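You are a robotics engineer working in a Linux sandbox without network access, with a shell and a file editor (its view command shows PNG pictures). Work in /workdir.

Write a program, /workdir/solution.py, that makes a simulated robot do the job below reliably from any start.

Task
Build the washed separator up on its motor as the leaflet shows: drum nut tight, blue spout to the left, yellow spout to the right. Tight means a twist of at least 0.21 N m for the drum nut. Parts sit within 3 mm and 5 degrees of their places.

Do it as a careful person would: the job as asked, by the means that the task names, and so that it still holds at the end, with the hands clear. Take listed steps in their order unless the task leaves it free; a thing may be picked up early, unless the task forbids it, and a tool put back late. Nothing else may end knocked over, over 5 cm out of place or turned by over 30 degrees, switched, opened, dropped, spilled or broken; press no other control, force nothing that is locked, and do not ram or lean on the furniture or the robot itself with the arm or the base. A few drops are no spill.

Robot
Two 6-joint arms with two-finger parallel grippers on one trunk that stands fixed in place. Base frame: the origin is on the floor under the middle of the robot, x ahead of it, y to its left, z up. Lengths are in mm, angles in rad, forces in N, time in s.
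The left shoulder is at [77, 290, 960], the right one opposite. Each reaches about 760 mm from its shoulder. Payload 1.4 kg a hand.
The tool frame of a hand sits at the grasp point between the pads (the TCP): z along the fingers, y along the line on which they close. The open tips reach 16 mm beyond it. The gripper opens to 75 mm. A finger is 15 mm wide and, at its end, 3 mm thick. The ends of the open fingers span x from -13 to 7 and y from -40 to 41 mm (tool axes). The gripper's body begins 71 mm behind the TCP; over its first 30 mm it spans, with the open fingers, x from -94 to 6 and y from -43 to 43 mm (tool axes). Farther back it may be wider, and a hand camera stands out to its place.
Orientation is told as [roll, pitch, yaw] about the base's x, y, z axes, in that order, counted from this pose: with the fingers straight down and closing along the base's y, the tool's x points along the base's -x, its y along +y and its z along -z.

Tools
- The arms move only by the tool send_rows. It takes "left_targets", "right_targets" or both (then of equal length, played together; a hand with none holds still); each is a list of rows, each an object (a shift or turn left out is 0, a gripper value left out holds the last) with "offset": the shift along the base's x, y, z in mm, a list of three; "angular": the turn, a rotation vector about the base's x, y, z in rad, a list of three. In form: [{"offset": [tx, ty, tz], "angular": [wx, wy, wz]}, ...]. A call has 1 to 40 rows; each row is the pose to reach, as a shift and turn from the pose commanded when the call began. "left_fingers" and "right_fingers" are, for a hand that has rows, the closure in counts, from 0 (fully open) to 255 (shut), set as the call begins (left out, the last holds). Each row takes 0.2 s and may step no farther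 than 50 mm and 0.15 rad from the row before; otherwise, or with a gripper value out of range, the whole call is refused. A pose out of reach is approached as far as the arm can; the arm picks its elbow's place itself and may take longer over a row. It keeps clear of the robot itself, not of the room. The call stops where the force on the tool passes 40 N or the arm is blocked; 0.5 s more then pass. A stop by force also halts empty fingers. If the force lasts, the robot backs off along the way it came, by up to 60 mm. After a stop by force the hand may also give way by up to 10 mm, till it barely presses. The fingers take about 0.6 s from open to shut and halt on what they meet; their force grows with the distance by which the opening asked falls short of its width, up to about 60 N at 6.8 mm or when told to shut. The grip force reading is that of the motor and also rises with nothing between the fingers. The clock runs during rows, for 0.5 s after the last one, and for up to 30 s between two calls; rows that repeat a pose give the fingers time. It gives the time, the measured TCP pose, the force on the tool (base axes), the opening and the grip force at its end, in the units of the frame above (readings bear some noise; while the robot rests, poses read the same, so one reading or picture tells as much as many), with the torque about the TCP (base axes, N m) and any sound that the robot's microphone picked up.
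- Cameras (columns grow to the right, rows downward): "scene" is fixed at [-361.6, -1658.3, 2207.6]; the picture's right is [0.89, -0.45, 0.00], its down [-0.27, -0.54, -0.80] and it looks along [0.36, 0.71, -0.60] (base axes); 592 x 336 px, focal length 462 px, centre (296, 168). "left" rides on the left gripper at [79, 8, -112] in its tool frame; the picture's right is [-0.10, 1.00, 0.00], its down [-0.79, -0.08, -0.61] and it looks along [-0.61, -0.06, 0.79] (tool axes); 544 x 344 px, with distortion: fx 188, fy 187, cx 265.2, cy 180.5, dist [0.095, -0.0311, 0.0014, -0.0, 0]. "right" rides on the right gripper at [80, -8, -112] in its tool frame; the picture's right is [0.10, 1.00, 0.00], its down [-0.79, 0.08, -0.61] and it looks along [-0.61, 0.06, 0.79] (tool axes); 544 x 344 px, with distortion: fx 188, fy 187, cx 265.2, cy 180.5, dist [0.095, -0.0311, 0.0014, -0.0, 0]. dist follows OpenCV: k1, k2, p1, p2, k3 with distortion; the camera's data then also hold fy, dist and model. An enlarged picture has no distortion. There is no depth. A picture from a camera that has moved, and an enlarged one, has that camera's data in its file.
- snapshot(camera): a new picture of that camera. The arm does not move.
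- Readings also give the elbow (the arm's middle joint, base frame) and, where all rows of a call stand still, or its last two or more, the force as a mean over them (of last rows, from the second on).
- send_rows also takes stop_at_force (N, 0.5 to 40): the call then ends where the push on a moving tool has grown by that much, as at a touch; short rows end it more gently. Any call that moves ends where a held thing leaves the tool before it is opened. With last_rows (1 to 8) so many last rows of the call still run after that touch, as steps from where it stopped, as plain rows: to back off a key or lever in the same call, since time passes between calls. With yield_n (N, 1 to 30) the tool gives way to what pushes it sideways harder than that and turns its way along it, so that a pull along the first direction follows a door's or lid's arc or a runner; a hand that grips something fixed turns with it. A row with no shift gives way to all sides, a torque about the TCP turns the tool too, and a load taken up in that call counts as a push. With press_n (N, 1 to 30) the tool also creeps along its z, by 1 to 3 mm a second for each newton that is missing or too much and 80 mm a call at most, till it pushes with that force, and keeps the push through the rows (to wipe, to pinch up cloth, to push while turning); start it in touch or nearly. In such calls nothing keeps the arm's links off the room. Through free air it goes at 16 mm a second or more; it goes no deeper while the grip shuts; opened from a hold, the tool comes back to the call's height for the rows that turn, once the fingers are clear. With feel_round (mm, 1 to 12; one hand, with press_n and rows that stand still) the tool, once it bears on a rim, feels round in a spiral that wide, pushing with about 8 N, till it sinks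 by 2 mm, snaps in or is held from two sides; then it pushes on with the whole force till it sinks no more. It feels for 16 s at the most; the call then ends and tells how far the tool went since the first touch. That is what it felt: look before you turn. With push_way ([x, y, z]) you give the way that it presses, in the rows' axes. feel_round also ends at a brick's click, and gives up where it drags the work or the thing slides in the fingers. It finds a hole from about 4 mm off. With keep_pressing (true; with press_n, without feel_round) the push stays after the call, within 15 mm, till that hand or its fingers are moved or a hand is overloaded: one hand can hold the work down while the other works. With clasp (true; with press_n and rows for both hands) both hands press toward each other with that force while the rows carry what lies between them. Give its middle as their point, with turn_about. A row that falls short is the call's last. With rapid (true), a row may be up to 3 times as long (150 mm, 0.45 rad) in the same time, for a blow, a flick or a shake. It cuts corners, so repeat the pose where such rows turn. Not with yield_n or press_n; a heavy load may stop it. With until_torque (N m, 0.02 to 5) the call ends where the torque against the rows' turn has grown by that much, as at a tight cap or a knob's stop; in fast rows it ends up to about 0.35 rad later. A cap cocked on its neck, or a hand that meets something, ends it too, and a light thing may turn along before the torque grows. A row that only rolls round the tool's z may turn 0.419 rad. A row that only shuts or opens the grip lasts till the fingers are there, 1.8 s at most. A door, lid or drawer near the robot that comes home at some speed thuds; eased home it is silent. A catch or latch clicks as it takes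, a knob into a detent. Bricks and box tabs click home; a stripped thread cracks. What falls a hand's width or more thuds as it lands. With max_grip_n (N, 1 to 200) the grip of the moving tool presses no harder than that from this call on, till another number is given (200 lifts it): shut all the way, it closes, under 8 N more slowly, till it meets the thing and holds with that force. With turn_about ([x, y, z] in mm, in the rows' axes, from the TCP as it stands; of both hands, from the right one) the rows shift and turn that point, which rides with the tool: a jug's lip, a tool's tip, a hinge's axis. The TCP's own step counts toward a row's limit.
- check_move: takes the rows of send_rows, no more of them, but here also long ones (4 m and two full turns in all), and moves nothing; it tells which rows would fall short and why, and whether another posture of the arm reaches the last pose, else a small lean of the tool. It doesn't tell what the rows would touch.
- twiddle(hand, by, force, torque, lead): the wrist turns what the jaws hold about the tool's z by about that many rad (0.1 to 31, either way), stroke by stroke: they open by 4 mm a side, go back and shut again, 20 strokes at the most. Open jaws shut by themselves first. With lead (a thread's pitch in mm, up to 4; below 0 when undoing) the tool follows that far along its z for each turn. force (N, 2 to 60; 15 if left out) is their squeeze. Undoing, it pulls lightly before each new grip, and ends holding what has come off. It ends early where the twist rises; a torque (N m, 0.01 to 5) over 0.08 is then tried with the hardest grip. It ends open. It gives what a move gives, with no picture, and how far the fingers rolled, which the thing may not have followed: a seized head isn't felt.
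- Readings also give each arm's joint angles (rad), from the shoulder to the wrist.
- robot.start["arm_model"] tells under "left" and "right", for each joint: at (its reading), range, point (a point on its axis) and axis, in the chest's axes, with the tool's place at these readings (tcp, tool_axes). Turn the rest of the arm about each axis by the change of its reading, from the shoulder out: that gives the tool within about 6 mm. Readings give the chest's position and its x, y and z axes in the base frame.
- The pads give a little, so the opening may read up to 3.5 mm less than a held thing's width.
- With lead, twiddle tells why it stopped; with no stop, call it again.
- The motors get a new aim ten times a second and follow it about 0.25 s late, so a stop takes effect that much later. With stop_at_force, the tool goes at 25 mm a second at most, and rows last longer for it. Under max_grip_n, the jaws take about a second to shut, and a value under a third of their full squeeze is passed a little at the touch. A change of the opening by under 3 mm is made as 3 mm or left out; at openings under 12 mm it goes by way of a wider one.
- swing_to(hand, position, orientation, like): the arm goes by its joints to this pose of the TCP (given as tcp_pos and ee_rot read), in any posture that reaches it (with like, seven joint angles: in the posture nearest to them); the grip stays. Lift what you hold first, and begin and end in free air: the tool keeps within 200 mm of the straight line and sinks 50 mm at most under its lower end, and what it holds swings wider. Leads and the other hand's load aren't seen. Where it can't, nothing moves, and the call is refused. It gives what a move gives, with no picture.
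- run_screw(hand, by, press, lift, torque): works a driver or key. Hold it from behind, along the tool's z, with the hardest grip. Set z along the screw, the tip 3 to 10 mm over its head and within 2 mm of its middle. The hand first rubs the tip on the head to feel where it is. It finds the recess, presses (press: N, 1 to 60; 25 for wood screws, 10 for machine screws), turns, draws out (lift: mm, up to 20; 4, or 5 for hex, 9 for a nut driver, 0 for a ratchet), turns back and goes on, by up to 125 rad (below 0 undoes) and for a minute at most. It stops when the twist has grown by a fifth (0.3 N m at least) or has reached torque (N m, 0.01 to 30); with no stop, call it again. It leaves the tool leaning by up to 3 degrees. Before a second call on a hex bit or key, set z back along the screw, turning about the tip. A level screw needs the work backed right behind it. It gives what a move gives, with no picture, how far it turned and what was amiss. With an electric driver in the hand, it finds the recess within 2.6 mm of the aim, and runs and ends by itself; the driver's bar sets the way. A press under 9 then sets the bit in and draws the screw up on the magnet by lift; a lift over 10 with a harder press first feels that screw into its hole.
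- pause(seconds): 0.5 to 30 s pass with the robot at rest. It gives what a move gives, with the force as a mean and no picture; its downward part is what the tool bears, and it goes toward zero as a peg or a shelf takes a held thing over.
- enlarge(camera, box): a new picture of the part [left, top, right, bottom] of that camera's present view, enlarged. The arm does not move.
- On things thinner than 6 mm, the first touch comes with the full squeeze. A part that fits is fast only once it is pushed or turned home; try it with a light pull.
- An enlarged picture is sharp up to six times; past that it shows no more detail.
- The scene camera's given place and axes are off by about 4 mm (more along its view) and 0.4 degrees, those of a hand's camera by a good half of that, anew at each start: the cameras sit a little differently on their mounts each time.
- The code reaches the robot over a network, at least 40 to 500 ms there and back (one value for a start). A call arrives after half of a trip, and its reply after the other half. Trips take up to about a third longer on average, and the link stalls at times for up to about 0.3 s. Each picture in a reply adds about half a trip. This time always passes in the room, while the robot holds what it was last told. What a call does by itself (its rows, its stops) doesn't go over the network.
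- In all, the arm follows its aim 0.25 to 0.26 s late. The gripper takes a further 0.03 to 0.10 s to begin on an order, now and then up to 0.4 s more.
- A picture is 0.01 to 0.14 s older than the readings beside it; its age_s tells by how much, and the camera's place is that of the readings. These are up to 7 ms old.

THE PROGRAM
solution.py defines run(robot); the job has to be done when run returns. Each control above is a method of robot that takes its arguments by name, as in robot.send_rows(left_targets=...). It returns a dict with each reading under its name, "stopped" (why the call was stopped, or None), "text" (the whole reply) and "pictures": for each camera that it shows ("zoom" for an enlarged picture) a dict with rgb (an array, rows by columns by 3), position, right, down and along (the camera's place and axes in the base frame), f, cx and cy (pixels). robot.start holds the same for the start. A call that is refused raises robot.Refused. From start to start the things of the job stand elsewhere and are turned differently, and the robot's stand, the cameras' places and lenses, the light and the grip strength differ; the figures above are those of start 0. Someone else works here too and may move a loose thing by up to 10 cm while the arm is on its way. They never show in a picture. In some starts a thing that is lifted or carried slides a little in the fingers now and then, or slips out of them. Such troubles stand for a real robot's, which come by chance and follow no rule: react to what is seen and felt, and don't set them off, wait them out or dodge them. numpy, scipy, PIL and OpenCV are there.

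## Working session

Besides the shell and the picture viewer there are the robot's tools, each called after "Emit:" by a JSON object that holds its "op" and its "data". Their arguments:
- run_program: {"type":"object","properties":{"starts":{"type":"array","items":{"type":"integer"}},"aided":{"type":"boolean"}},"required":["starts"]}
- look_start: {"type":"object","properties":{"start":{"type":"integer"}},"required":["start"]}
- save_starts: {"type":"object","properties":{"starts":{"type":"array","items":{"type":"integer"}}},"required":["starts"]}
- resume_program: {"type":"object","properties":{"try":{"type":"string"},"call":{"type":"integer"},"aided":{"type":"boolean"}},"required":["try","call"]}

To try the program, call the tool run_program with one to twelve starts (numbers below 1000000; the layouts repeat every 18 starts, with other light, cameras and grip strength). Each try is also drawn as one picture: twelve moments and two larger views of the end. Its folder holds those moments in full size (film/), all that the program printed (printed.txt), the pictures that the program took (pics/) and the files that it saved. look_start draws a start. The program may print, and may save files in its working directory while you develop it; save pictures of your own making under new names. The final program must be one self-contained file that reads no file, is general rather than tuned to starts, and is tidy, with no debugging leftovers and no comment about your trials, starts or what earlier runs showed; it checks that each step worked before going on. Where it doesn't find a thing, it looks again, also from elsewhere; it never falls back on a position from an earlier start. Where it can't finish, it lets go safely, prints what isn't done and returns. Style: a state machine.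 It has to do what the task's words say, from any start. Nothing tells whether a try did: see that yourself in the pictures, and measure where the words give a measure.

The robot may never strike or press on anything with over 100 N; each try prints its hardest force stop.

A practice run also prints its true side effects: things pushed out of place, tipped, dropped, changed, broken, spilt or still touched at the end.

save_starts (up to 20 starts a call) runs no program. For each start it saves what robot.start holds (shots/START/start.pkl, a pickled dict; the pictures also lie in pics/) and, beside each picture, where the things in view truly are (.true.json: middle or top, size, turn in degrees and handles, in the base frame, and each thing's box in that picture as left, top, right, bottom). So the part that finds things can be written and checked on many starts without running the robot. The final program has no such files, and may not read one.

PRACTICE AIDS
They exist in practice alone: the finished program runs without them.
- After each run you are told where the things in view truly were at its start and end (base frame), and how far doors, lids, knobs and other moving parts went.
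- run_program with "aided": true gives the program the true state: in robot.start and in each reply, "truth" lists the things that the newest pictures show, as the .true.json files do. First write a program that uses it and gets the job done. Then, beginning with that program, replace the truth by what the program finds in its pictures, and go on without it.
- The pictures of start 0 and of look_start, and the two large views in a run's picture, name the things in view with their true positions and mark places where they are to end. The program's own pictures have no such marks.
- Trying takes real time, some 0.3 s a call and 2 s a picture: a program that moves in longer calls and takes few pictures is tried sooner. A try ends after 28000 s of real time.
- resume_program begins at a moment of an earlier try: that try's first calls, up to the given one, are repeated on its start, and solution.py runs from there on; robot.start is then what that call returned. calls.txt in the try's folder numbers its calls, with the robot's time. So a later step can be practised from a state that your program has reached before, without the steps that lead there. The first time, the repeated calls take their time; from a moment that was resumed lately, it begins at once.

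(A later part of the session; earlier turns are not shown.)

```bash
cd /workdir && cat src/d_arm.py src/e_plan.py
```

```text
# ---------------------------------------------------------------- moving an arm

class Arm:
    """One arm with its gripper and camera; all poses are true ones, as far as they are known."""
    FRICTION_LAG = np.array([2.6, 5.0, 5.0, 4.0, 4.5, 4.0]) * 1e-3
    WIDEST = 75.0

    def __init__(self, robot, name, calibration):
        self.robot, self.name, self.calibration = robot, name, calibration
        self.foot = calibration.feet[name]
        self.lens = robot.start['pictures'][name]
        self.posture = Posture(self.read_joints(*read_pose(robot.start, name)), np.zeros(6))
        self.note(robot.start)
        self.commanded = self.posture.q
        self.lead = np.zeros(6)
        self.trim = np.zeros(6)

    def read_joints(self, pos, rot):
        return joints_for(pos - self.foot, rot)

    def set_posture(self, q):
        self.posture = Posture(q, np.clip(self.posture.slack + (q - self.posture.q) / 0.003, -1, 1))

    def note(self, reply):
        self.set_posture(self.read_joints(*read_pose(reply, self.name)))
        self.opening = reply[self.name + '_opening']
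        self.force = np.array(reply[self.name + '_contact_force'])
        self.moment = np.array(reply[self.name + '_moment'])

    def pose(self):
        return self.calibration.hand_pose(self.name, self.posture)

    def joints(self, pos, rot):
        return self.calibration.joints(self.name, pos, rot)

    def send(self, path, opening=None, **options):
        """Plays joint readings as rows. Returns why the call was stopped, or None."""
        start, start_rot, _, _ = chain(self.commanded)
        pos, rot, _, _ = chain(np.array(path))
        options[self.name + '_targets'] = [{'offset': (p - start).tolist(), 'angular': w.tolist()}
                                           for p, w in zip(pos, turn_vector(rot @ start_rot.T))]
        if opening is not None:
            options[self.name + '_fingers'] = int(round(255 * (1 - np.clip(opening / self.WIDEST, 0, 1))))
        reply = self.robot.send_rows(**options)
        self.note(reply)
        astray = reply['stopped'] or 'out of reach' in reply['text']
        self.commanded = np.array(path[-1])
        if astray:
            self.commanded, self.lead, self.trim = self.posture.q, np.zeros(6), np.zeros(6)
        return reply['stopped']

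    def aim(self):
        """The joint readings at which the arm is meant to be."""
        return self.commanded - self.lead - self.trim

    def rows_along(self, joints, speed):
        """Spaces rows along a dense joint path, easing in and out."""
        joints = np.vstack([self.aim(), joints])
        pos, rot, _, _ = chain(joints)
        cost = np.maximum.reduce([norm(np.diff(pos, axis=0)) / min(0.2 * speed, 42),
                                  norm(turn_vector(rot[1:] @ inverse(rot[:-1]))) / 0.115,
                                  abs(np.diff(joints, axis=0)).max(1) / 0.15])
        done = np.r_[0, np.cumsum(cost + 1e-9)]
        count = int(np.ceil(done[-1] + 0.9))
        pace = np.minimum(1, 0.55 * np.minimum(np.arange(count) + 1, count - np.arange(count)))
        marks = np.cumsum(pace) / pace.sum() * done[-1]
        return np.stack([np.interp(marks, done, column) for column in joints.T], 1)

    def follow(self, joints, speed=210, **options):
        """Moves through a dense path of joint readings, leading each joint by its friction."""
        rows = self.rows_along(joints, speed)
        steps = np.diff(np.vstack([self.aim(), rows]), axis=0)
        for first in range(0, len(rows), 39):
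            path = []
            for row, step in zip(rows[first:first + 39], steps[first:]):
                self.lead = np.clip(self.lead + 5 * step, -self.FRICTION_LAG, self.FRICTION_LAG)
                path.append(row + self.lead + self.trim)
            stopped = self.send(path + path[-1:], **options)
            if stopped:
                return stopped
        return None

    def trace(self, pos, rot, speed, **options):
        """Moves through a dense list of poses."""
        joints = self.joints(pos, rot)
        if joint_room(joints[-1]) < -0.02:
            raise Trouble('a pose is out of reach')
        return self.follow(joints, speed, **options)

    def move(self, pos, rot, speed=120, **options):
        """Moves in a straight line."""
        start, start_rot = self.calibration.hand_pose(self.name, Posture(self.aim()))
        twist = turn_vector(rot @ start_rot.T)
        t = np.linspace(0, 1, int(max(norm(pos - start) / 5, norm(twist) / 0.03)) + 2)[1:, None]
        return self.trace(start + t * (pos - start), turn(t * twist) @ start_rot, speed, **options)

    def settle(self, pos, tolerance=0.7, tries=3):
        """Nudges the hand against its friction till the readings put it at the place."""
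        for _ in range(tries):
            now, rot = self.pose()
            miss = pos - now
            if norm(miss * [1, 1, 0.5]) < tolerance:
                return
            nudge = self.joints(now + miss * min(1, 6 / norm(miss)), rot) - self.joints(now, rot)
            self.trim = self.trim + nudge
            self.send([self.commanded + nudge] * 2)

    def grip(self, opening, force=None):
        options = {} if force is None else {'max_grip_n': force}
        return self.send([self.commanded], opening, **options)

    def look(self, points=None):
        """A picture: the whole view, or an enlargement round the given points."""
        if points is not None:
            pixels = View(self.lens, *self.calibration.camera_pose(self.name, self.posture)).project(points)
        for _ in range(3):
            if points is None:
                picture = self.robot.snapshot(camera=self.name)['pictures'][self.name]
            else:
                picture = enlarge(self.robot, self.name, pixels, self.lens['rgb'].shape)
            eye, axes = camera_place(picture)
            mount_eye, mount_axes = self.calibration.mounts[self.name]
            rot = axes @ mount_axes.T
            before = self.pose()[0]
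            self.set_posture(self.read_joints(eye - rot @ mount_eye, rot))
            if norm(self.pose()[0] - before) < 1.5:
                break
        view = View(picture, *self.calibration.camera_pose(self.name, self.posture))
        view.posture, view.hand = self.posture, self.name
        pos, rot = self.pose()
        solids = [np.array(PALM)] + mirrored(FINGER_TIP, self.opening) + mirrored(FINGER_ROOT, self.opening)
        view.hide([pos + solid @ rot.T for solid in solids], int(view.focal[0] / 110) + 1)
        return view

    def refresh(self, view):
        """Puts a view's camera where the calibration now has it."""
        view.eye, view.axes = self.calibration.camera_pose(self.name, view.posture)
        return view


def sight_fingers(arm):
    """Finds the open fingertips against something pale, to learn how the camera sits on the hand."""
    pos, rot = arm.pose()
    tips = np.array([point for point, in mirrored([FINGER_POINT], arm.opening)])
    view = arm.look(pos + (tips[:, None] + grid([9, 9, 9], 9)).reshape(-1, 3) @ rot.T)
    pos, rot = arm.pose()
    grey = np.log(view.image.mean(2) + 20)
    shifts = grid([3.5, 3.5, 0], 0.1)[:, :2] / view.pixel_size(pos)
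    found = []
    for tip, solid in zip(tips, mirrored(FINGER_TIP, arm.opening)):
        corners = cv2.convexHull(view.project(pos + solid @ rot.T).astype(np.float32))[:, 0]
        point = view.project(pos + rot @ tip)
        sides = np.roll(corners, -1, 0) - corners
        line = np.vstack([corner + np.arange(0, 1, 1.5 / norm(side))[:, None] * side
                          for corner, side in zip(corners, sides)])
        line = line[norm(line - point) < 11 / view.pixel_size(pos)]
        outward = unit(line - point - 8 / view.pixel_size(pos) * unit(corners.mean(0) - point))
        step = (view.at(grey, line + 2 * outward + shifts[:, None])
                - view.at(grey, line - 2 * outward + shifts[:, None])).mean(1)
        if step.max() > 0.15:
            found.append((tip, (point + shifts[step.argmax()] - view.centre) / view.focal))
    _, axes = arm.calibration.mount(arm.name)
    for tip, ray in found:
        seen = axes.T @ rot.T @ view.axes @ np.r_[ray, 1]
        arm.calibration.tips[arm.name].append((tip, seen[:2] / seen[2]))
    return len(found)


def read_pose(reply, hand):
    return np.array(reply[hand + '_tcp_pos'], float), Rotation.from_euler('xyz', reply[hand + '_ee_rot']).as_matrix()


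def enlarge(robot, camera, pixels, shape):
    """An enlarged picture round these pixels of the camera's whole view."""
    size = np.array(shape[1::-1], float)
    low, high = np.clip(pixels.min(0), 0, size), np.clip(pixels.max(0), 0, size)
    half = size / 2 * np.clip(((high - low) / size).max(), 1 / 5.5, 0.95)
    middle = np.clip((low + high) / 2, half, size - half)
    box = np.rint(np.r_[middle - half, middle + half]).astype(int).tolist()
    return robot.enlarge(camera=camera, box=box)['pictures']['zoom']


def make_arms(robot):
    feet, mounts = {}, {}
    for hand in HANDS:
        points = robot.start['arm_model'][hand]['point']
        feet[hand] = np.array(robot.start['chest position']) + [points[0][0], points[0][1], points[1][2]]
        pos, rot = read_pose(robot.start, hand)
        eye, axes = camera_place(robot.start['pictures'][hand])
        mounts[hand] = rot.T @ (eye - pos), rot.T @ axes
    calibration = Calibration(feet, mounts)
    return calibration, {hand: Arm(robot, hand, calibration) for hand in HANDS}


def frame_points(body, margin):
    """Points round a body, to aim a picture by."""
    a = np.linspace(0, 2 * np.pi, 12, endpoint=False)
    rims = body.shape.rims
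    ring = np.c_[np.cos(a), np.sin(a), 0 * a]
    return body.pos + np.vstack([ring * (r + margin) + (z + side * margin / 2) * UP
                                 for r, z in rims[:, :2] for side in (1, -1)]) @ body.rot.T


# ---------------------------------------------------------------- the things on the table, and ways among them

# Spheres that cover the robot: x, y, z in hand axes and radius. A finger's count from its pad.
FINGER_SPHERES = np.array([(-4.5, 1.5, -14, 2), (4, 1.5, -14, 2), (-4.5, 2, -6, 2.5), (9, 2, -6, 2.5),
                           (-3.5, 3, 5, 3.5), (17, 2.5, 5, 3.5), (-2, 5, 18, 5), (24, 4, 18, 5), (2, 9, 35, 9),
                           (34, 7, 35, 8), (6, 13, 54, 13), (44, 10, 54, 12), (20, 12, 72, 14), (70, 10, 72, 14)])
BODY_SPHERES = np.array([(x, y, 86, 20) for x in (12, 45, 78) for y in (-26, 0, 26)]
                        + [(44, 0, 122, 38), (44, 0, 165, 42), (-10, 0, 130, 16), (-45, 0, 130, 16), (-88, 0, 124, 32)])
TIP_SPHERES = 6


def carried(spheres, pos, rot):
    """Spheres (x, y, z, radius) of a frame at these poses."""
    points = pos[..., None, :] + spheres[:, :3] @ inverse(rot)
    return np.concatenate([points, np.broadcast_to(spheres[:, 3:], points.shape[:-1] + (1,))], -1)


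def arm_spheres(arm, q, opening, load=()):
    """Spheres round the arm at these joint readings: the fingers' tips first, the load last."""
    fingers = np.stack([(FINGER_SPHERES + [0, opening / 2, 0, 0]) * [1, side, 1, 1] for side in (1, -1)], 1)
    pos, rot = arm.calibration.hand_pose(arm.name, Posture(q))
    _, _, (_, shoulder, elbow, cuff, wrist, _), _ = chain(q)
    links = np.stack([(wrist + cuff) / 2, (shoulder + elbow) / 2]
                     + [cuff + t * (elbow - cuff) for t in np.linspace(0, 1, 5)], -2) + arm.foot
    return np.concatenate([carried(np.vstack([fingers.reshape(-1, 4), BODY_SPHERES]), pos, rot),
                           np.concatenate([links, np.full(links.shape[:-1] + (1,), 48)], -1),
                           carried(np.reshape(load, (-1, 4)), pos, rot)], -2)


class Part:
    """One of the things to be built in. Its body is None while its place is not known."""

    def __init__(self, kind, seat):
        self.kind, self.seat = kind, seat
        self.body = self.landmark = self.hold = None
        self.height = kind.rest
        self.placed = False

    def spheres(self):
        """Spheres along its outline, in its own frame."""
        shape = self.kind.shape
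        corners = cv2.approxPolyDP(shape.profile.astype(np.float32), 2, True)[:, 0]
        rings = [np.c_[r * np.cos(a), r * np.sin(a), z + 0 * a, 1 + 0 * a] for r, z in corners
                 for a in [np.linspace(0, 2 * np.pi, int(r / 3) + 4, endpoint=False)]]
        return np.vstack(rings + ([TUBE] if self.kind.tube else []))


class Scene:
    """All that is known to stand on the table."""
    PEDESTAL = Shape([(0, -70), (90, -70), (90, 60), (0, 60)])

    def __init__(self, calibration, arms):
        self.calibration, self.arms = calibration, arms
        self.motor = None
        self.parts = [Part(kind, kind.seat + DISC_PITCH * (kind is DISC) * LEAFLET[:k].count(DISC))
                      for k, kind in enumerate(LEAFLET)]
        self.supports = []
        self.rails = np.zeros((0, 4))
        self.unknown_height = 125.0

    def bodies(self, but=None):
        return [self.motor] * (self.motor is not None) + [
            part.body for part in self.parts if part.body is not None and part is not but]

    def gaps(self, arm, spheres, but=None, own=None):
        """How far each sphere is from everything else, the other arm included."""
        points = spheres[..., :3]
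        gap = np.minimum(points[..., 2] - self.calibration.table - self.unknown_height, Shape.BORDER + spheres[..., 3])
        low, high = points.reshape(-1, 3).min(0), points.reshape(-1, 3).max(0)
        pedestals = [Body(self.PEDESTAL, other.foot) for other in self.arms.values()]
        for body in self.bodies(but) + self.supports + pedestals:
            middle = body.point((body.shape.top + body.shape.bottom) / 2)
            extent = np.array([body.shape.radius] * 2 + [(body.shape.top - body.shape.bottom) / 2]) + Shape.BORDER
            if (middle + extent > low).all() and (middle - extent < high).all():
                near = (abs(points - middle) < extent).all(-1) & (spheres[..., 3] < Shape.BORDER)
                if body is own:
                    near[..., :2 * TIP_SPHERES] = False
                gap[near] = np.minimum(gap[near], body.shape.distance(body.local(points[near])))
        groups = [self.rails] + [arm_spheres(other, other.posture.q, other.opening)[2 * TIP_SPHERES:] + [0, 0, 0, 15]
                                 for other in self.arms.values() if other is not arm]
        groups += [carried(TUBE, part.body.pos, part.body.rot) for part in self.parts
                   if part.kind.tube and part.body is not None and part is not but]
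        for group in groups:
            if len(group):
                reach = group[:, 3].max() + 70
                near = ((points > group[:, :3].min(0) - reach) & (points < group[:, :3].max(0) + reach)).all(-1)
                apart = cdist(points[near], group[:, :3]) - group[:, 3]
                gap[near] = np.minimum(gap[near], apart.min(1))
        return gap - spheres[..., 3]

    def pose_costs(self, arm, pos, rot, opening, but=None, own=None):
        """What speaks against each pose: little room for the joints or round the hand."""
        q = arm.joints(pos, rot)
        room = joint_room(q)
        costs = np.full(room.shape, np.inf)
        k = room > 0.03
        if k.any():
            spheres = arm_spheres(arm, q[k], opening)
            tips = np.arange(spheres.shape[1]) < 2 * TIP_SPHERES
            gap = self.gaps(arm, spheres, but, own)
            ease = np.where(tips, gap / 3, (gap - 2) / np.clip(1.3 * spheres[..., 3], 6, 22)).min(1)
            costs[k] = np.where(ease > 0, 2 * np.maximum(0, 1 - ease) ** 2 + 2 * np.maximum(0, 1 - room[k] / 0.3) ** 2,
                                np.inf)
        return costs

    def route(self, arm, goal, opening, part=None):
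        """A dense joint path to the goal that keeps clear of things, with the part that is held."""
        load = () if part is None else carried(part.spheres(), *part.hold)
        nodes = [arm.aim(), goal]
        for q in list(nodes):
            pos, rot = self.calibration.hand_pose(arm.name, Posture(q))
            inward = unit((arm.foot - pos) * FLAT)
            for rise, back in ((35, 0), (70, 0), (70, 60), (110, 0), (110, 70), (160, 0), (160, 80), (160, 160),
                               (220, 0), (220, 100), (220, 200), (290, 100), (290, 220)):
                tilts = turn(np.outer([0, 0.15, 0.3, 0.45], np.cross(UP, inward))) @ rot
                options = arm.joints(pos + rise * UP + back * inward, tilts)
                nodes += list(options[joint_room(options) > 0.05][:1])
        nodes = np.array(nodes)

        def gaps(path):
            return self.gaps(arm, arm_spheres(arm, path, opening, load))

        def stretch(i, j):
            count = int(max(lengths[i, j] / 9, 3))
            return np.linspace(nodes[i], nodes[j], count)

        places = np.stack([chain(nodes)[0], chain(nodes)[2][4]], 1)
        lengths = np.maximum(norm(places[:, None] - places).max(-1), 150 * abs(nodes[:, None] - nodes).max(-1))
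        at_ends = gaps(nodes[:2]).min(-1)
        for margin in (22, 14, 8):
            costs, checked = lengths + 25, set()
            while True:
                total, before = dijkstra(costs, indices=0, return_predecessors=True)
                if not np.isfinite(total[1]):
                    break
                way = [1]
                while way[0] != 0:
                    way.insert(0, before[way[0]])
                legs = list(zip(way, way[1:]))
                for leg in [leg for leg in legs if leg not in checked]:
                    path = stretch(*leg)
                    from_ends = norm(chain(path)[0][:, None] - places[:2, 0])
                    wanted = np.minimum(margin, (at_ends - 2.5 + 0.012 * margin * from_ends).min(1))
                    checked.add(leg)
                    if (gaps(path).min(-1) < wanted).any():
                        costs[leg] = np.inf
                        break
                else:
                    return np.vstack([stretch(*leg) for leg in legs])
        raise Trouble('there is no clear way')


class Plan:
    """How a part goes from where it is to a goal: by which arm, held how, turned which way."""
    PITCHES = np.arange(0, 1.1, 0.07)
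    YAWS = np.linspace(-np.pi, np.pi, 48, endpoint=False)
    BACK = 55.0

    def __init__(self, scene, part, goal):
        self.scene, self.part = scene, part
        self.sides = np.array([1, -1] if part.kind.grip.offset else [0])
        take = self.costs(part.body, [part.kind.lift])
        put = self.costs(goal, [0.4 * (part.kind.clear - part.seat), part.kind.clear - part.seat], part.kind.drop)
        best = self.join(take, put)
        self.goal, self.final = goal, True
        if best[0] > 5:
            detour = min(self.detours(take, put), key=lambda way: way[0], default=(np.inf,))
            if detour[0] + 3 < best[0]:
                _, best, self.goal = detour
                self.final = False
        if not np.isfinite(best[0]):
            raise Trouble('no grip on the %s is in reach' % part.kind.name)
        self.cost, hand, side, pitch, take_yaw, put_yaw = best
        self.arm, self.side = scene.arms[HANDS[hand]], self.sides[side]
        self.take_rot = attitude(self.yaw(part.body) + self.YAWS[take_yaw], self.PITCHES[pitch])
        self.put_rot = attitude(self.yaw(self.goal) + self.YAWS[put_yaw], self.PITCHES[pitch])

    def yaw(self, body):
        return bearing(body.rot[:, 0]) if self.part.kind.tube else 0.0

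    def costs(self, body, lifts, drop=0.0, bare=False):
        """The costs of having the hand on the part there, by hand, side, pitch and yaw from the part's."""
        scene, part, grip = self.scene, self.part, self.part.kind.grip
        yaws = self.yaw(body) + self.YAWS
        rot = attitude(yaws[None], self.PITCHES[:, None])
        pos = grip.hand_place(body.pos, rot, self.sides[:, None, None, None]) + drop * UP
        rot = np.broadcast_to(rot, pos.shape + (3,))
        kept, part.body = part.body, None if bare else body
        table = []
        for arm in scene.arms.values():
            aside = wrap(yaws - bearing(body.pos - arm.foot))
            costs = np.broadcast_to(np.where(abs(aside) < 1.7, 0.4 * aside ** 2 + 1.2 * self.PITCHES[:, None], np.inf),
                                    pos.shape[:-1]).copy()
            worst = np.zeros(costs.shape)
            stations = [(pos + lift * UP, grip.width, part) for lift in lifts]
            for place, opening, but in stations + [(pos, grip.opening, None), (pos + self.BACK * rot[..., 2], grip.opening, None)]:
                k = np.isfinite(costs + worst)
                if k.any():
                    worst[k] = np.maximum(worst[k], scene.pose_costs(arm, place[k], rot[k], opening, but, part.body))
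            table.append(costs + worst)
        part.body = kept
        return np.array(table)

    def join(self, take, put):
        """The cheapest pairing: cost, hand, side, pitch, and the yaws for taking and putting."""
        if self.part.kind.tube:
            total = take + put
            k = np.unravel_index(total.argmin(), total.shape)
            return total[k], *k, k[-1]
        total = take.min(-1) + put.min(-1)
        k = np.unravel_index(total.argmin(), total.shape)
        return total[k], *k, take[k].argmin(), put[k].argmin()

    def detours(self, take, put):
        """Ways by a free spot of the table, where the part changes hands or is gripped anew."""
        scene, part = self.scene, self.part
        spots = scene.area[scene.area[:, 0] < scene.motor.pos[0] - 20]
        spots = np.c_[spots, np.full(len(spots), scene.calibration.table)]
        outline = part.spheres()
        ring = outline[:len(outline) - len(TUBE) * bool(part.kind.tube)]
        anyone = scene.arms[HANDS[0]]

        def room(spheres, pos, rot):
            raised = carried(spheres, pos, rot)
            kept, scene.unknown_height = scene.unknown_height, -100.0
            gaps = scene.gaps(anyone, raised, part).min(-1)
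            scene.unknown_height = kept
            return gaps

        free = room(ring, spots, LEVEL)
        merit = np.where(free > 14, np.minimum(free, 35) - 0.05 * norm(spots - scene.motor.pos), -np.inf)
        for k in peaks(spots, merit, 55, 12):
            there = self.costs(Body(part.kind.shape, spots[k]), [40], bare=True)
            for n in range(0, len(self.YAWS), 2) if part.kind.tube else [0]:
                rot = about(2, n * 2 * np.pi / len(self.YAWS))
                if part.kind.tube and room(TUBE, spots[k], rot) < 14:
                    continue
                turned = np.roll(there, -n, -1)
                first = self.join(take, turned)
                yield first[0] + 1.3 * self.join(turned, put)[0], first, Body(part.kind.shape, spots[k], rot)
```

```bash
cd /workdir && cat src/f_find.py; cat dev.py lib.py solution.py
```

```text
# ---------------------------------------------------------------- looking for things

class Eyes:
    """Finds and measures things with the hands' cameras, and learns the arms' errors from them."""
    # Where to look over the table from: bearing (toward the other arm), reach, height and pitch.
    POSTS = ((0.5, 390, 1010, 0.2), (0.6, 270, 990, -0.1), (-0.35, 270, 990, -0.1), (-0.4, 400, 1010, 0.25),
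             (0.05, 420, 980, 0.2), (0.95, 360, 1000, 0.1), (-0.85, 350, 1000, 0.1))
    REST = (-0.6, 300, 1030, 0.3)

    def __init__(self, scene):
        self.scene, self.calibration, self.arms = scene, scene.calibration, scene.arms
        self.motor_mark = None
        self.motor_views = []
        self.support_marks = []

    def travel(self, arm, pos, rot, opening=None, part=None):
        """Takes the hand to a pose by a clear way, with the other arm at rest."""
        for other in self.arms.values():
            if other is not arm:
                self.rest(other)
        self.go(arm, arm.joints(pos, rot), opening, part)

    def go(self, arm, goal, opening=None, part=None):
        if joint_room(goal) < 0:
            raise Trouble('a pose is out of reach')
        for _ in range(3):
            path = self.scene.route(arm, goal, max(arm.opening, opening or 0), part)
            stopped = arm.follow(path, opening=opening)
            if not stopped or norm(chain(goal)[0] - chain(arm.posture.q)[0]) < 6:
                return
            if part is not None and arm.opening < part.kind.grip.width - 5:
                break
        raise Trouble('the arm was stopped: %s' % stopped)

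    def post_pose(self, arm, post):
        heading, reach, height, pitch = post
        yaw = -np.sign(arm.foot[1]) * heading
        return arm.foot * FLAT + about(2, yaw) @ [reach, 0, height], attitude(yaw, pitch)

    def rest(self, arm):
        pos, rot = self.post_pose(arm, self.REST)
        if norm(arm.pose()[0] - pos) > 60:
            self.go(arm, arm.joints(pos, rot))

    def face(self, arm, point, distance, yaw=0.0, pitch=0.2, above=0.25, opening=None):
        """Brings the camera this far from the point, as near to the wanted attitude as there is room for."""
        yaws, pitches, distances = (a.ravel() for a in np.meshgrid(
            np.arange(-1.2, 1.21, 0.15), np.arange(-0.2, 1.01, 0.1), distance + np.array([0, 35, 80, 140])))
        rot = attitude(bearing(point - arm.foot) + yaws, pitches)
        eye = self.calibration.mount(arm.name)[0]
        sight = about(1, above) @ unit([0, 0, -16] - eye)
        pos = point - distances[:, None] * (rot @ sight) - rot @ eye
        costs = (self.scene.pose_costs(arm, pos, rot, opening or arm.opening) + 2 * (yaws - yaw) ** 2
                 + 3 * (pitches - pitch) ** 2 + (distances - distance) / 100)
        if not np.isfinite(costs.min()):
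            raise Trouble('there is no place to look from')
        self.travel(arm, pos[costs.argmin()], rot[costs.argmin()], opening)

    def examine(self, arm, guess, leeway, but=None, also=()):
        """An enlarged picture of a body and the fit to it."""
        view = arm.look(np.vstack([frame_points(guess, 5 + 2 * leeway[0]), *also]))
        return view, match(view, guess, leeway, self.occluders(guess, but))

    def occluders(self, body, but):
        return [other for other in self.scene.bodies(but) if other is not body]

    def learn(self):
        """Solves the calibration anew and moves the known things with it."""
        table = self.calibration.table
        self.calibration.solve()
        scene = self.scene
        scene.motor.pos = self.calibration.place(self.motor_mark, 0)
        for part in scene.parts:
            if part.body is not None and part.landmark is not None:
                part.body.pos = self.calibration.place(part.landmark, part.height)
            elif part.body is not None:
                part.body.pos[2] += self.calibration.table - table
        for body, (landmark, height) in zip(scene.supports, self.support_marks):
            body.pos = self.calibration.place(landmark, height)

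    def find_motor(self, arm):
        """The first sight of the motor, while the camera may still be many degrees off."""
        places = grid([230, 420, 0], 7) + [520, 0, self.calibration.table]
        for post in self.POSTS:
            self.travel(arm, *self.post_pose(arm, post), opening=Arm.WIDEST)
            view = arm.look()
            pos, rot = arm.pose()
            eye, axes, found = view.eye, view.axes, []
            for error in np.array([0, -4, 4, -8, 8, -12, 12]) * DEG:
                tilt = turn(error * rot[:, 1])
                view.eye, view.axes = pos + tilt @ (eye - pos), tilt @ axes
                found += [(match(view, Body(MOTOR, place), (5, 5, 12, 0.05)), view.eye, view.axes)
                          for _, place in seek(view, MOTOR, places, 2)]
            found.sort(key=lambda entry: -entry[0].support * min(entry[0].count, 120))
            for rough, eye_then, axes_then in found[:3]:
                back = axes @ axes_then.T
                guess = Body(MOTOR, eye + back @ (rough.pos - eye_then), back @ rough.rot)
                close, fit = self.examine(arm, guess, (2, 2, 4, 0.02))
                if fit.support > 0.62 and fit.count > 100 and self.has_label(close, fit):
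                    if self.motor_mark is None:
                        self.motor_mark = self.calibration.new_landmark(fit.pos)
                        self.scene.motor = Body(MOTOR, fit.pos)
                    self.calibration.add(arm.name, close, fit, self.motor_mark, 0)
                    self.calibration.solve(4)
                    return self.learn()
        raise Trouble('the motor is not to be seen')

    @staticmethod
    def has_label(view, motor):
        a, z = (v.ravel() for v in np.meshgrid(np.linspace(2.5, 3.8, 14), (38, 46, 55)))
        return view.colour_share('red', motor.pos + np.c_[63 * np.cos(a), 63 * np.sin(a), z] @ motor.rot.T) > 0.12

    def study_motor(self, arm):
        """Sights the motor from several sides, and the fingertips against it."""
        scene = self.scene
        for distance, yaw, pitch in ((300, 0.6, 0.25), (280, 0, 0.7), (290, -0.6, 0.35)):
            self.face(arm, scene.motor.point(60), distance, yaw, pitch, 0.3)
            view, fit = self.examine(arm, scene.motor, (6, 6, 5, 0.02))
            if fit.support > 0.55:
                self.calibration.add(arm.name, view, fit, self.motor_mark, 0)
                self.motor_views.append((view, fit))
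                self.learn()
        for yaw in (0, 0.4, -0.4):
            self.face(arm, scene.motor.point(90), 230, yaw, 0.3, 0, opening=36)
            if sight_fingers(arm) == 2:
                break
        self.learn()

    def read_motor_turn(self):
        angles = np.arange(-30, 30.1, 0.25) * DEG
        scores = sum(lug_scores(view, fit, angles) for view, fit in self.motor_views)
        self.scene.motor.rot = about(2, angles[np.argmax(scores)])

    def places_for(self, kind, height):
        """Where on the table a part of this kind may be, given what is known to stand there."""
        places = grid([330, 800, 0], np.clip(kind.shape.radius / 7, 3, 6)) + [470, 0, self.calibration.table + height]
        for body in self.scene.bodies():
            places = places[norm((places - body.pos) * FLAT) > 0.8 * (min(body.shape.radius, 60) + kind.shape.radius)]
        return places

    def recognise(self, arm, view, parts, heights=None):
        """Seeks the parts in a whole view, and takes a closer look at what seems to be one."""
        for kind in dict.fromkeys(part.kind for part in parts):
            missing = [part for part in parts if part.kind is kind and part.body is None]
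            arm.refresh(view)
            found = []
            for height in (heights or [kind.rest]) if missing else ():
                for _, place in seek(view, kind.shape, self.places_for(kind, height), len(missing) + 3):
                    fit = Fit(view, Body(kind.shape, place), (4, 4, 3, 0.015), self.scene.bodies(), 2.5)
                    rim = frame_points(fit, 0)
                    if fit.support > 0.45 and view.sees(rim).mean() > 0.65:
                        found.append((fit, height))
            found.sort(key=lambda entry: -entry[0].support * entry[0].colour)
            misses = 0
            for rough, height in found:
                if missing and misses < 2 and all(
                        norm((rough.pos - body.pos) * FLAT) > kind.shape.radius for body in self.scene.bodies()):
                    if self.confirm(arm, missing[0], Body(kind.shape, rough.pos), height):
                        missing.pop(0)
                    else:
                        misses += 1

    def confirm(self, arm, part, guess, height):
        kind = part.kind
        also = [guess.pos + 125 * np.array([(1, 0, 0), (-1, 0, 0), (0, 1, 0), (0, -1, 0)])] if kind.tube else []
        view, fit = self.examine(arm, guess, (3, 3, 3, 0.015), part, also)
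        if fit.support < 0.62 or fit.colour < 0.45 or abs(fit.measured.pos[2] - self.calibration.table - height) > 14:
            return False
        rot = LEVEL
        if kind.tube:
            heading = tube_bearing(view, Body(kind.shape, fit.pos), self.scene.bodies(part))
            if heading is None:
                return False
            rot = about(2, heading)
        part.body, part.height = Body(kind.shape, fit.pos, rot), height
        part.landmark = self.calibration.new_landmark(fit.pos)
        self.calibration.add(arm.name, view, fit, part.landmark, height)
        if height == kind.rest and kind in SUPPORTS and self.scene.unknown_height:
            self.scene.supports.append(Body(SUPPORTS[kind], fit.pos))
            self.support_marks.append((part.landmark, height))
        self.learn()
        return True

    def survey(self):
        """Finds the motor and all parts; returns those that are not to be seen."""
        scene = self.scene
        order = sorted(scene.parts, key=lambda part: (part.kind.shape.colour in ('pale', 'black', 'brass'),
                                                      -part.kind.shape.radius))
        for arm in self.arms.values():
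            self.find_motor(arm)
            self.study_motor(arm)
        self.read_motor_turn()
        for posts in (self.POSTS[:4], self.POSTS[4:]):
            for hand in reversed(HANDS):
                for post in posts:
                    if any(part.body is None for part in order):
                        arm = self.arms[hand]
                        self.travel(arm, *self.post_pose(arm, post), opening=Arm.WIDEST)
                        self.recognise(arm, arm.look(), order)
        self.lay_out()
        return [part for part in order if part.body is None]

    def lay_out(self):
        """Works out the rack's rails and the stretch of the table that things have stood on."""
        scene = self.scene
        scene.unknown_height = 0.0
        pegs = np.array([body.pos[:2] for body in scene.supports if body.shape is not STAND])
        steps = (pegs[:, None] - pegs).reshape(-1, 2)
        steps = steps[(norm(steps) > 70) & (norm(steps) < 105)]
        heading = np.angle(np.exp(4j * bearing(steps)).sum()) / 4
        for body in scene.supports:
            if body.shape is BOARD:
                scene.rails = carried(RAILS, body.pos, about(2, heading))
        places = grid([330, 800, 0], 20)[:, :2] + [470, 0]
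        scene.area = places[Delaunay([body.pos[:2] for body in scene.bodies()]).find_simplex(places) >= 0]
# development harness: logs calls, fits and states of a try
exec(open('/workdir/lib.py').read())
import traceback,shutil
LOG=None; VIEWS=[]; R=None
def log(*a):
    print(f'[{R.n} {R.t:.0f}s]',*a,file=LOG,flush=True)
class Spy:
    def __init__(s,robot,n=0): s.r=robot; s.n=n; s.t=0; s.start=robot.start; s.Refused=robot.Refused; s.truth=robot.start.get('truth'); s.seen={}
    def __getattr__(s,name):
        f=getattr(s.r,name)
        def call(**k):
            r=f(**k); s.n+=1; s.t=r.get('time',s.t)
            if r.get('truth'): s.truth=r['truth']
            if name not in('snapshot','enlarge'):
                h='left' if 'left_targets' in k or k.get('hand')=='left' else 'right'
                o={a:b for a,b in k.items() if 'targets' not in a}
                extra=[l for l in r['text'].split('\n') if not l.startswith(('time','left','right','chest'))]
                log('   ',name,h[0],len(k.get(h+'_targets',[])),o or '','->',r[h+'_tcp_pos'],'F',r[h+'_contact_force'],'M',r[h+'_moment'],'open',r[h+'_opening'],r[h+'_gripper_force'],('STOP '+r['stopped']) if r['stopped'] else '',' '.join(extra)[:300] if not s.truth else ' '.join(e for e in extra if 'truth' not in e[:8])[:300])
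            return r
        return call
def flush():
    if VIEWS:
        n,v,fits=VIEWS.pop()
        im=draw(v,[f for f,_,_,_ in fits][-4:],others=(),label=f'{n} '+' '.join(f'{sname(f.shape)} {f.support:.2f}' for f,_,_,_ in fits[-3:]))
        cv2.imwrite(f'v/{n:04d}.jpg',im,[1,88]); dump((v,fits),f'v/{n:04d}.pkl')
def setup(robot,n=0):
    global LOG,R
    LOG=open('log.txt','w'); R=Spy(robot,n); os.makedirs('v',exist_ok=True); os.makedirs('s',exist_ok=True)
    look,mt=Arm.look,sol.match
    def look2(self,points=None):
        flush(); v=look(self,points); VIEWS.append((R.n,v,[])); return v
    def match2(view,guess,leeway,others=()):
        f=mt(view,guess,leeway,others)
        if VIEWS and VIEWS[-1][1] is view: VIEWS[-1][2].append((f,Body(guess.shape,guess.pos,guess.rot),leeway,[Body(o.shape,o.pos,o.rot) for o in others]))
        log('  fit',sname(f.shape),f'sup {f.support:.2f} col {f.colour:.2f} n {f.count:.0f} at',f.pos.round(1),'d',(f.pos-guess.pos).round(1),'tilt',np.degrees(f.rot[:2,2]).round(1),'sd',np.sqrt(np.diag(f.covariance))[:3].round(2))
        return f
    Arm.look=look2; sol.match=match2; sol.log=log
    return R
NAMES={'blue spout':'skim milk spout','yellow spout':'cream spout'}
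def true_foot(T,kind,near):
    c=[t for t in T if t['name']==NAMES.get(kind.name,kind.name)]
    if not c: return None,None
    t=min(c,key=lambda t:norm(np.array(t['centre'][:2])-near[:2])); p=np.array(t['centre'][:2]+[t['foot_top_z'][0]])
    if kind.tube: p=p-39.2*np.array([np.cos(t['yaw']*DEG),np.sin(t['yaw']*DEG),0])
    return p,t
import os; os.environ['OMP_NUM_THREADS']='1'; os.environ['OPENBLAS_NUM_THREADS']='1'
import glob,pickle,sys,time,types
sol=types.ModuleType('sol'); sys.modules['sol']=sol
for _f in sorted(glob.glob(globals().get('SRC','/workdir/src')+'/[a-y]*.py')): exec(compile(open(_f).read(),_f,'exec'),sol.__dict__)
globals().update({k:v for k,v in sol.__dict__.items() if not k.startswith('__')})
cv2.setNumThreads(1)
np.set_printoptions(precision=2,suppress=True,linewidth=200)
def draw(view,bodies,sc=1,others=(),label=''):
    im=(255*(view.rgb[:,:,::-1]/255.)**0.75).astype(np.uint8)
    e=cv2.morphologyEx(view.hidden,cv2.MORPH_GRADIENT,np.ones((2,2),np.uint8))>0; im[e]=(255,120,0)
    if sc!=1: im=cv2.resize(im,None,fx=sc,fy=sc,interpolation=cv2.INTER_CUBIC)
    for k,b in enumerate(bodies):
        rows=visible_edges(view,b,[o for o in list(bodies)+list(others) if o is not b],7)
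        for u,v in (view.project(b.pos+rows[:,:3]@b.rot.T)+.5)*sc-.5:
            if abs(u)<3000 and abs(v)<3000: cv2.circle(im,(int(u*16),int(v*16)),12,[(0,255,0),(255,0,255),(0,255,255)][k%3],-1,cv2.LINE_AA,4)
    cv2.putText(im,label,(3,im.shape[0]-6),0,.45,(0,255,255),1)
    return im
def tile(ims,cols,out='/workdir/v/a.png',sc=1):
    H=max(i.shape[0] for i in ims);W=max(i.shape[1] for i in ims);M=np.zeros(((len(ims)+cols-1)//cols*H,cols*W,3),np.uint8)
    for k,i in enumerate(ims): M[k//cols*H:k//cols*H+i.shape[0],k%cols*W:k%cols*W+i.shape[1]]=i
    cv2.imwrite(out,M if sc==1 else cv2.resize(M,None,fx=sc,fy=sc,interpolation=cv2.INTER_AREA))
NAMED={k:v for k,v in sol.__dict__.items() if isinstance(v,(Kind,Shape))}
NAMED.update({k+'.shape':v.shape for k,v in list(NAMED.items()) if isinstance(v,Kind)}); NAMED['PEDESTAL']=Scene.PEDESTAL
IDS={id(v):k for k,v in NAMED.items()}
def _vstate(self): return {k:v for k,v in self.__dict__.items() if k not in('image','maps')}
def _vset(self,d): self.__dict__.update(d); self.maps={}; self.image=cv2.GaussianBlur(self.rgb.astype(np.float32),(0,0),0.7)
View.__getstate__=_vstate; View.__setstate__=_vset
import gzip
def dump(obj,path,robot=None):
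    class P(pickle.Pickler):
        def persistent_id(s,o): return 'robot' if o is robot and o is not None else IDS.get(id(o))
    with gzip.open(path,'wb',compresslevel=1) as f: P(f).dump(obj)
def undump(path,robot=None):
    class U(pickle.Unpickler):
        def persistent_load(s,k): return robot if k=='robot' else NAMED[k]
    return U(gzip.open(path,'rb')).load()
def sname(shape): return IDS.get(id(shape),'?').split('.')[0]
exec(open('/workdir/dev.py').read())
def run(robot):
    r=setup(robot); cal,arms=make_arms(r); scene=Scene(cal,arms); eyes=Eyes(scene); t0=time.process_time()
    try:
        missing=eyes.survey()
        print('missing',[p.kind.name for p in missing],'table',round(cal.table,1),'motor',scene.motor.pos.round(1),round(bearing(scene.motor.rot[:,0])/DEG,1),'cpu',round(time.process_time()-t0))
        out=[]
        for p in scene.parts:
            if p.body is not None:
                q,t=true_foot(robot.start['truth'],p.kind,p.body.pos)
                if t: out.append(f"{p.kind.name[-4:]}{(p.body.pos-q).round().astype(int).tolist()}".replace(' ','')+(f"{wrap(bearing(p.body.rot[:,0])-t['yaw']*DEG)/DEG:.0f}" if p.kind.tube else ''))
        print(' '.join(out)); print([(cal.errors(h)[CAMERA_SHIFT].round(1),len(cal.tips[h])) for h in HANDS])
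    except Exception: traceback.print_exc(file=sys.stdout)
    flush(); dump(eyes,'s/survey.pkl',r)
```

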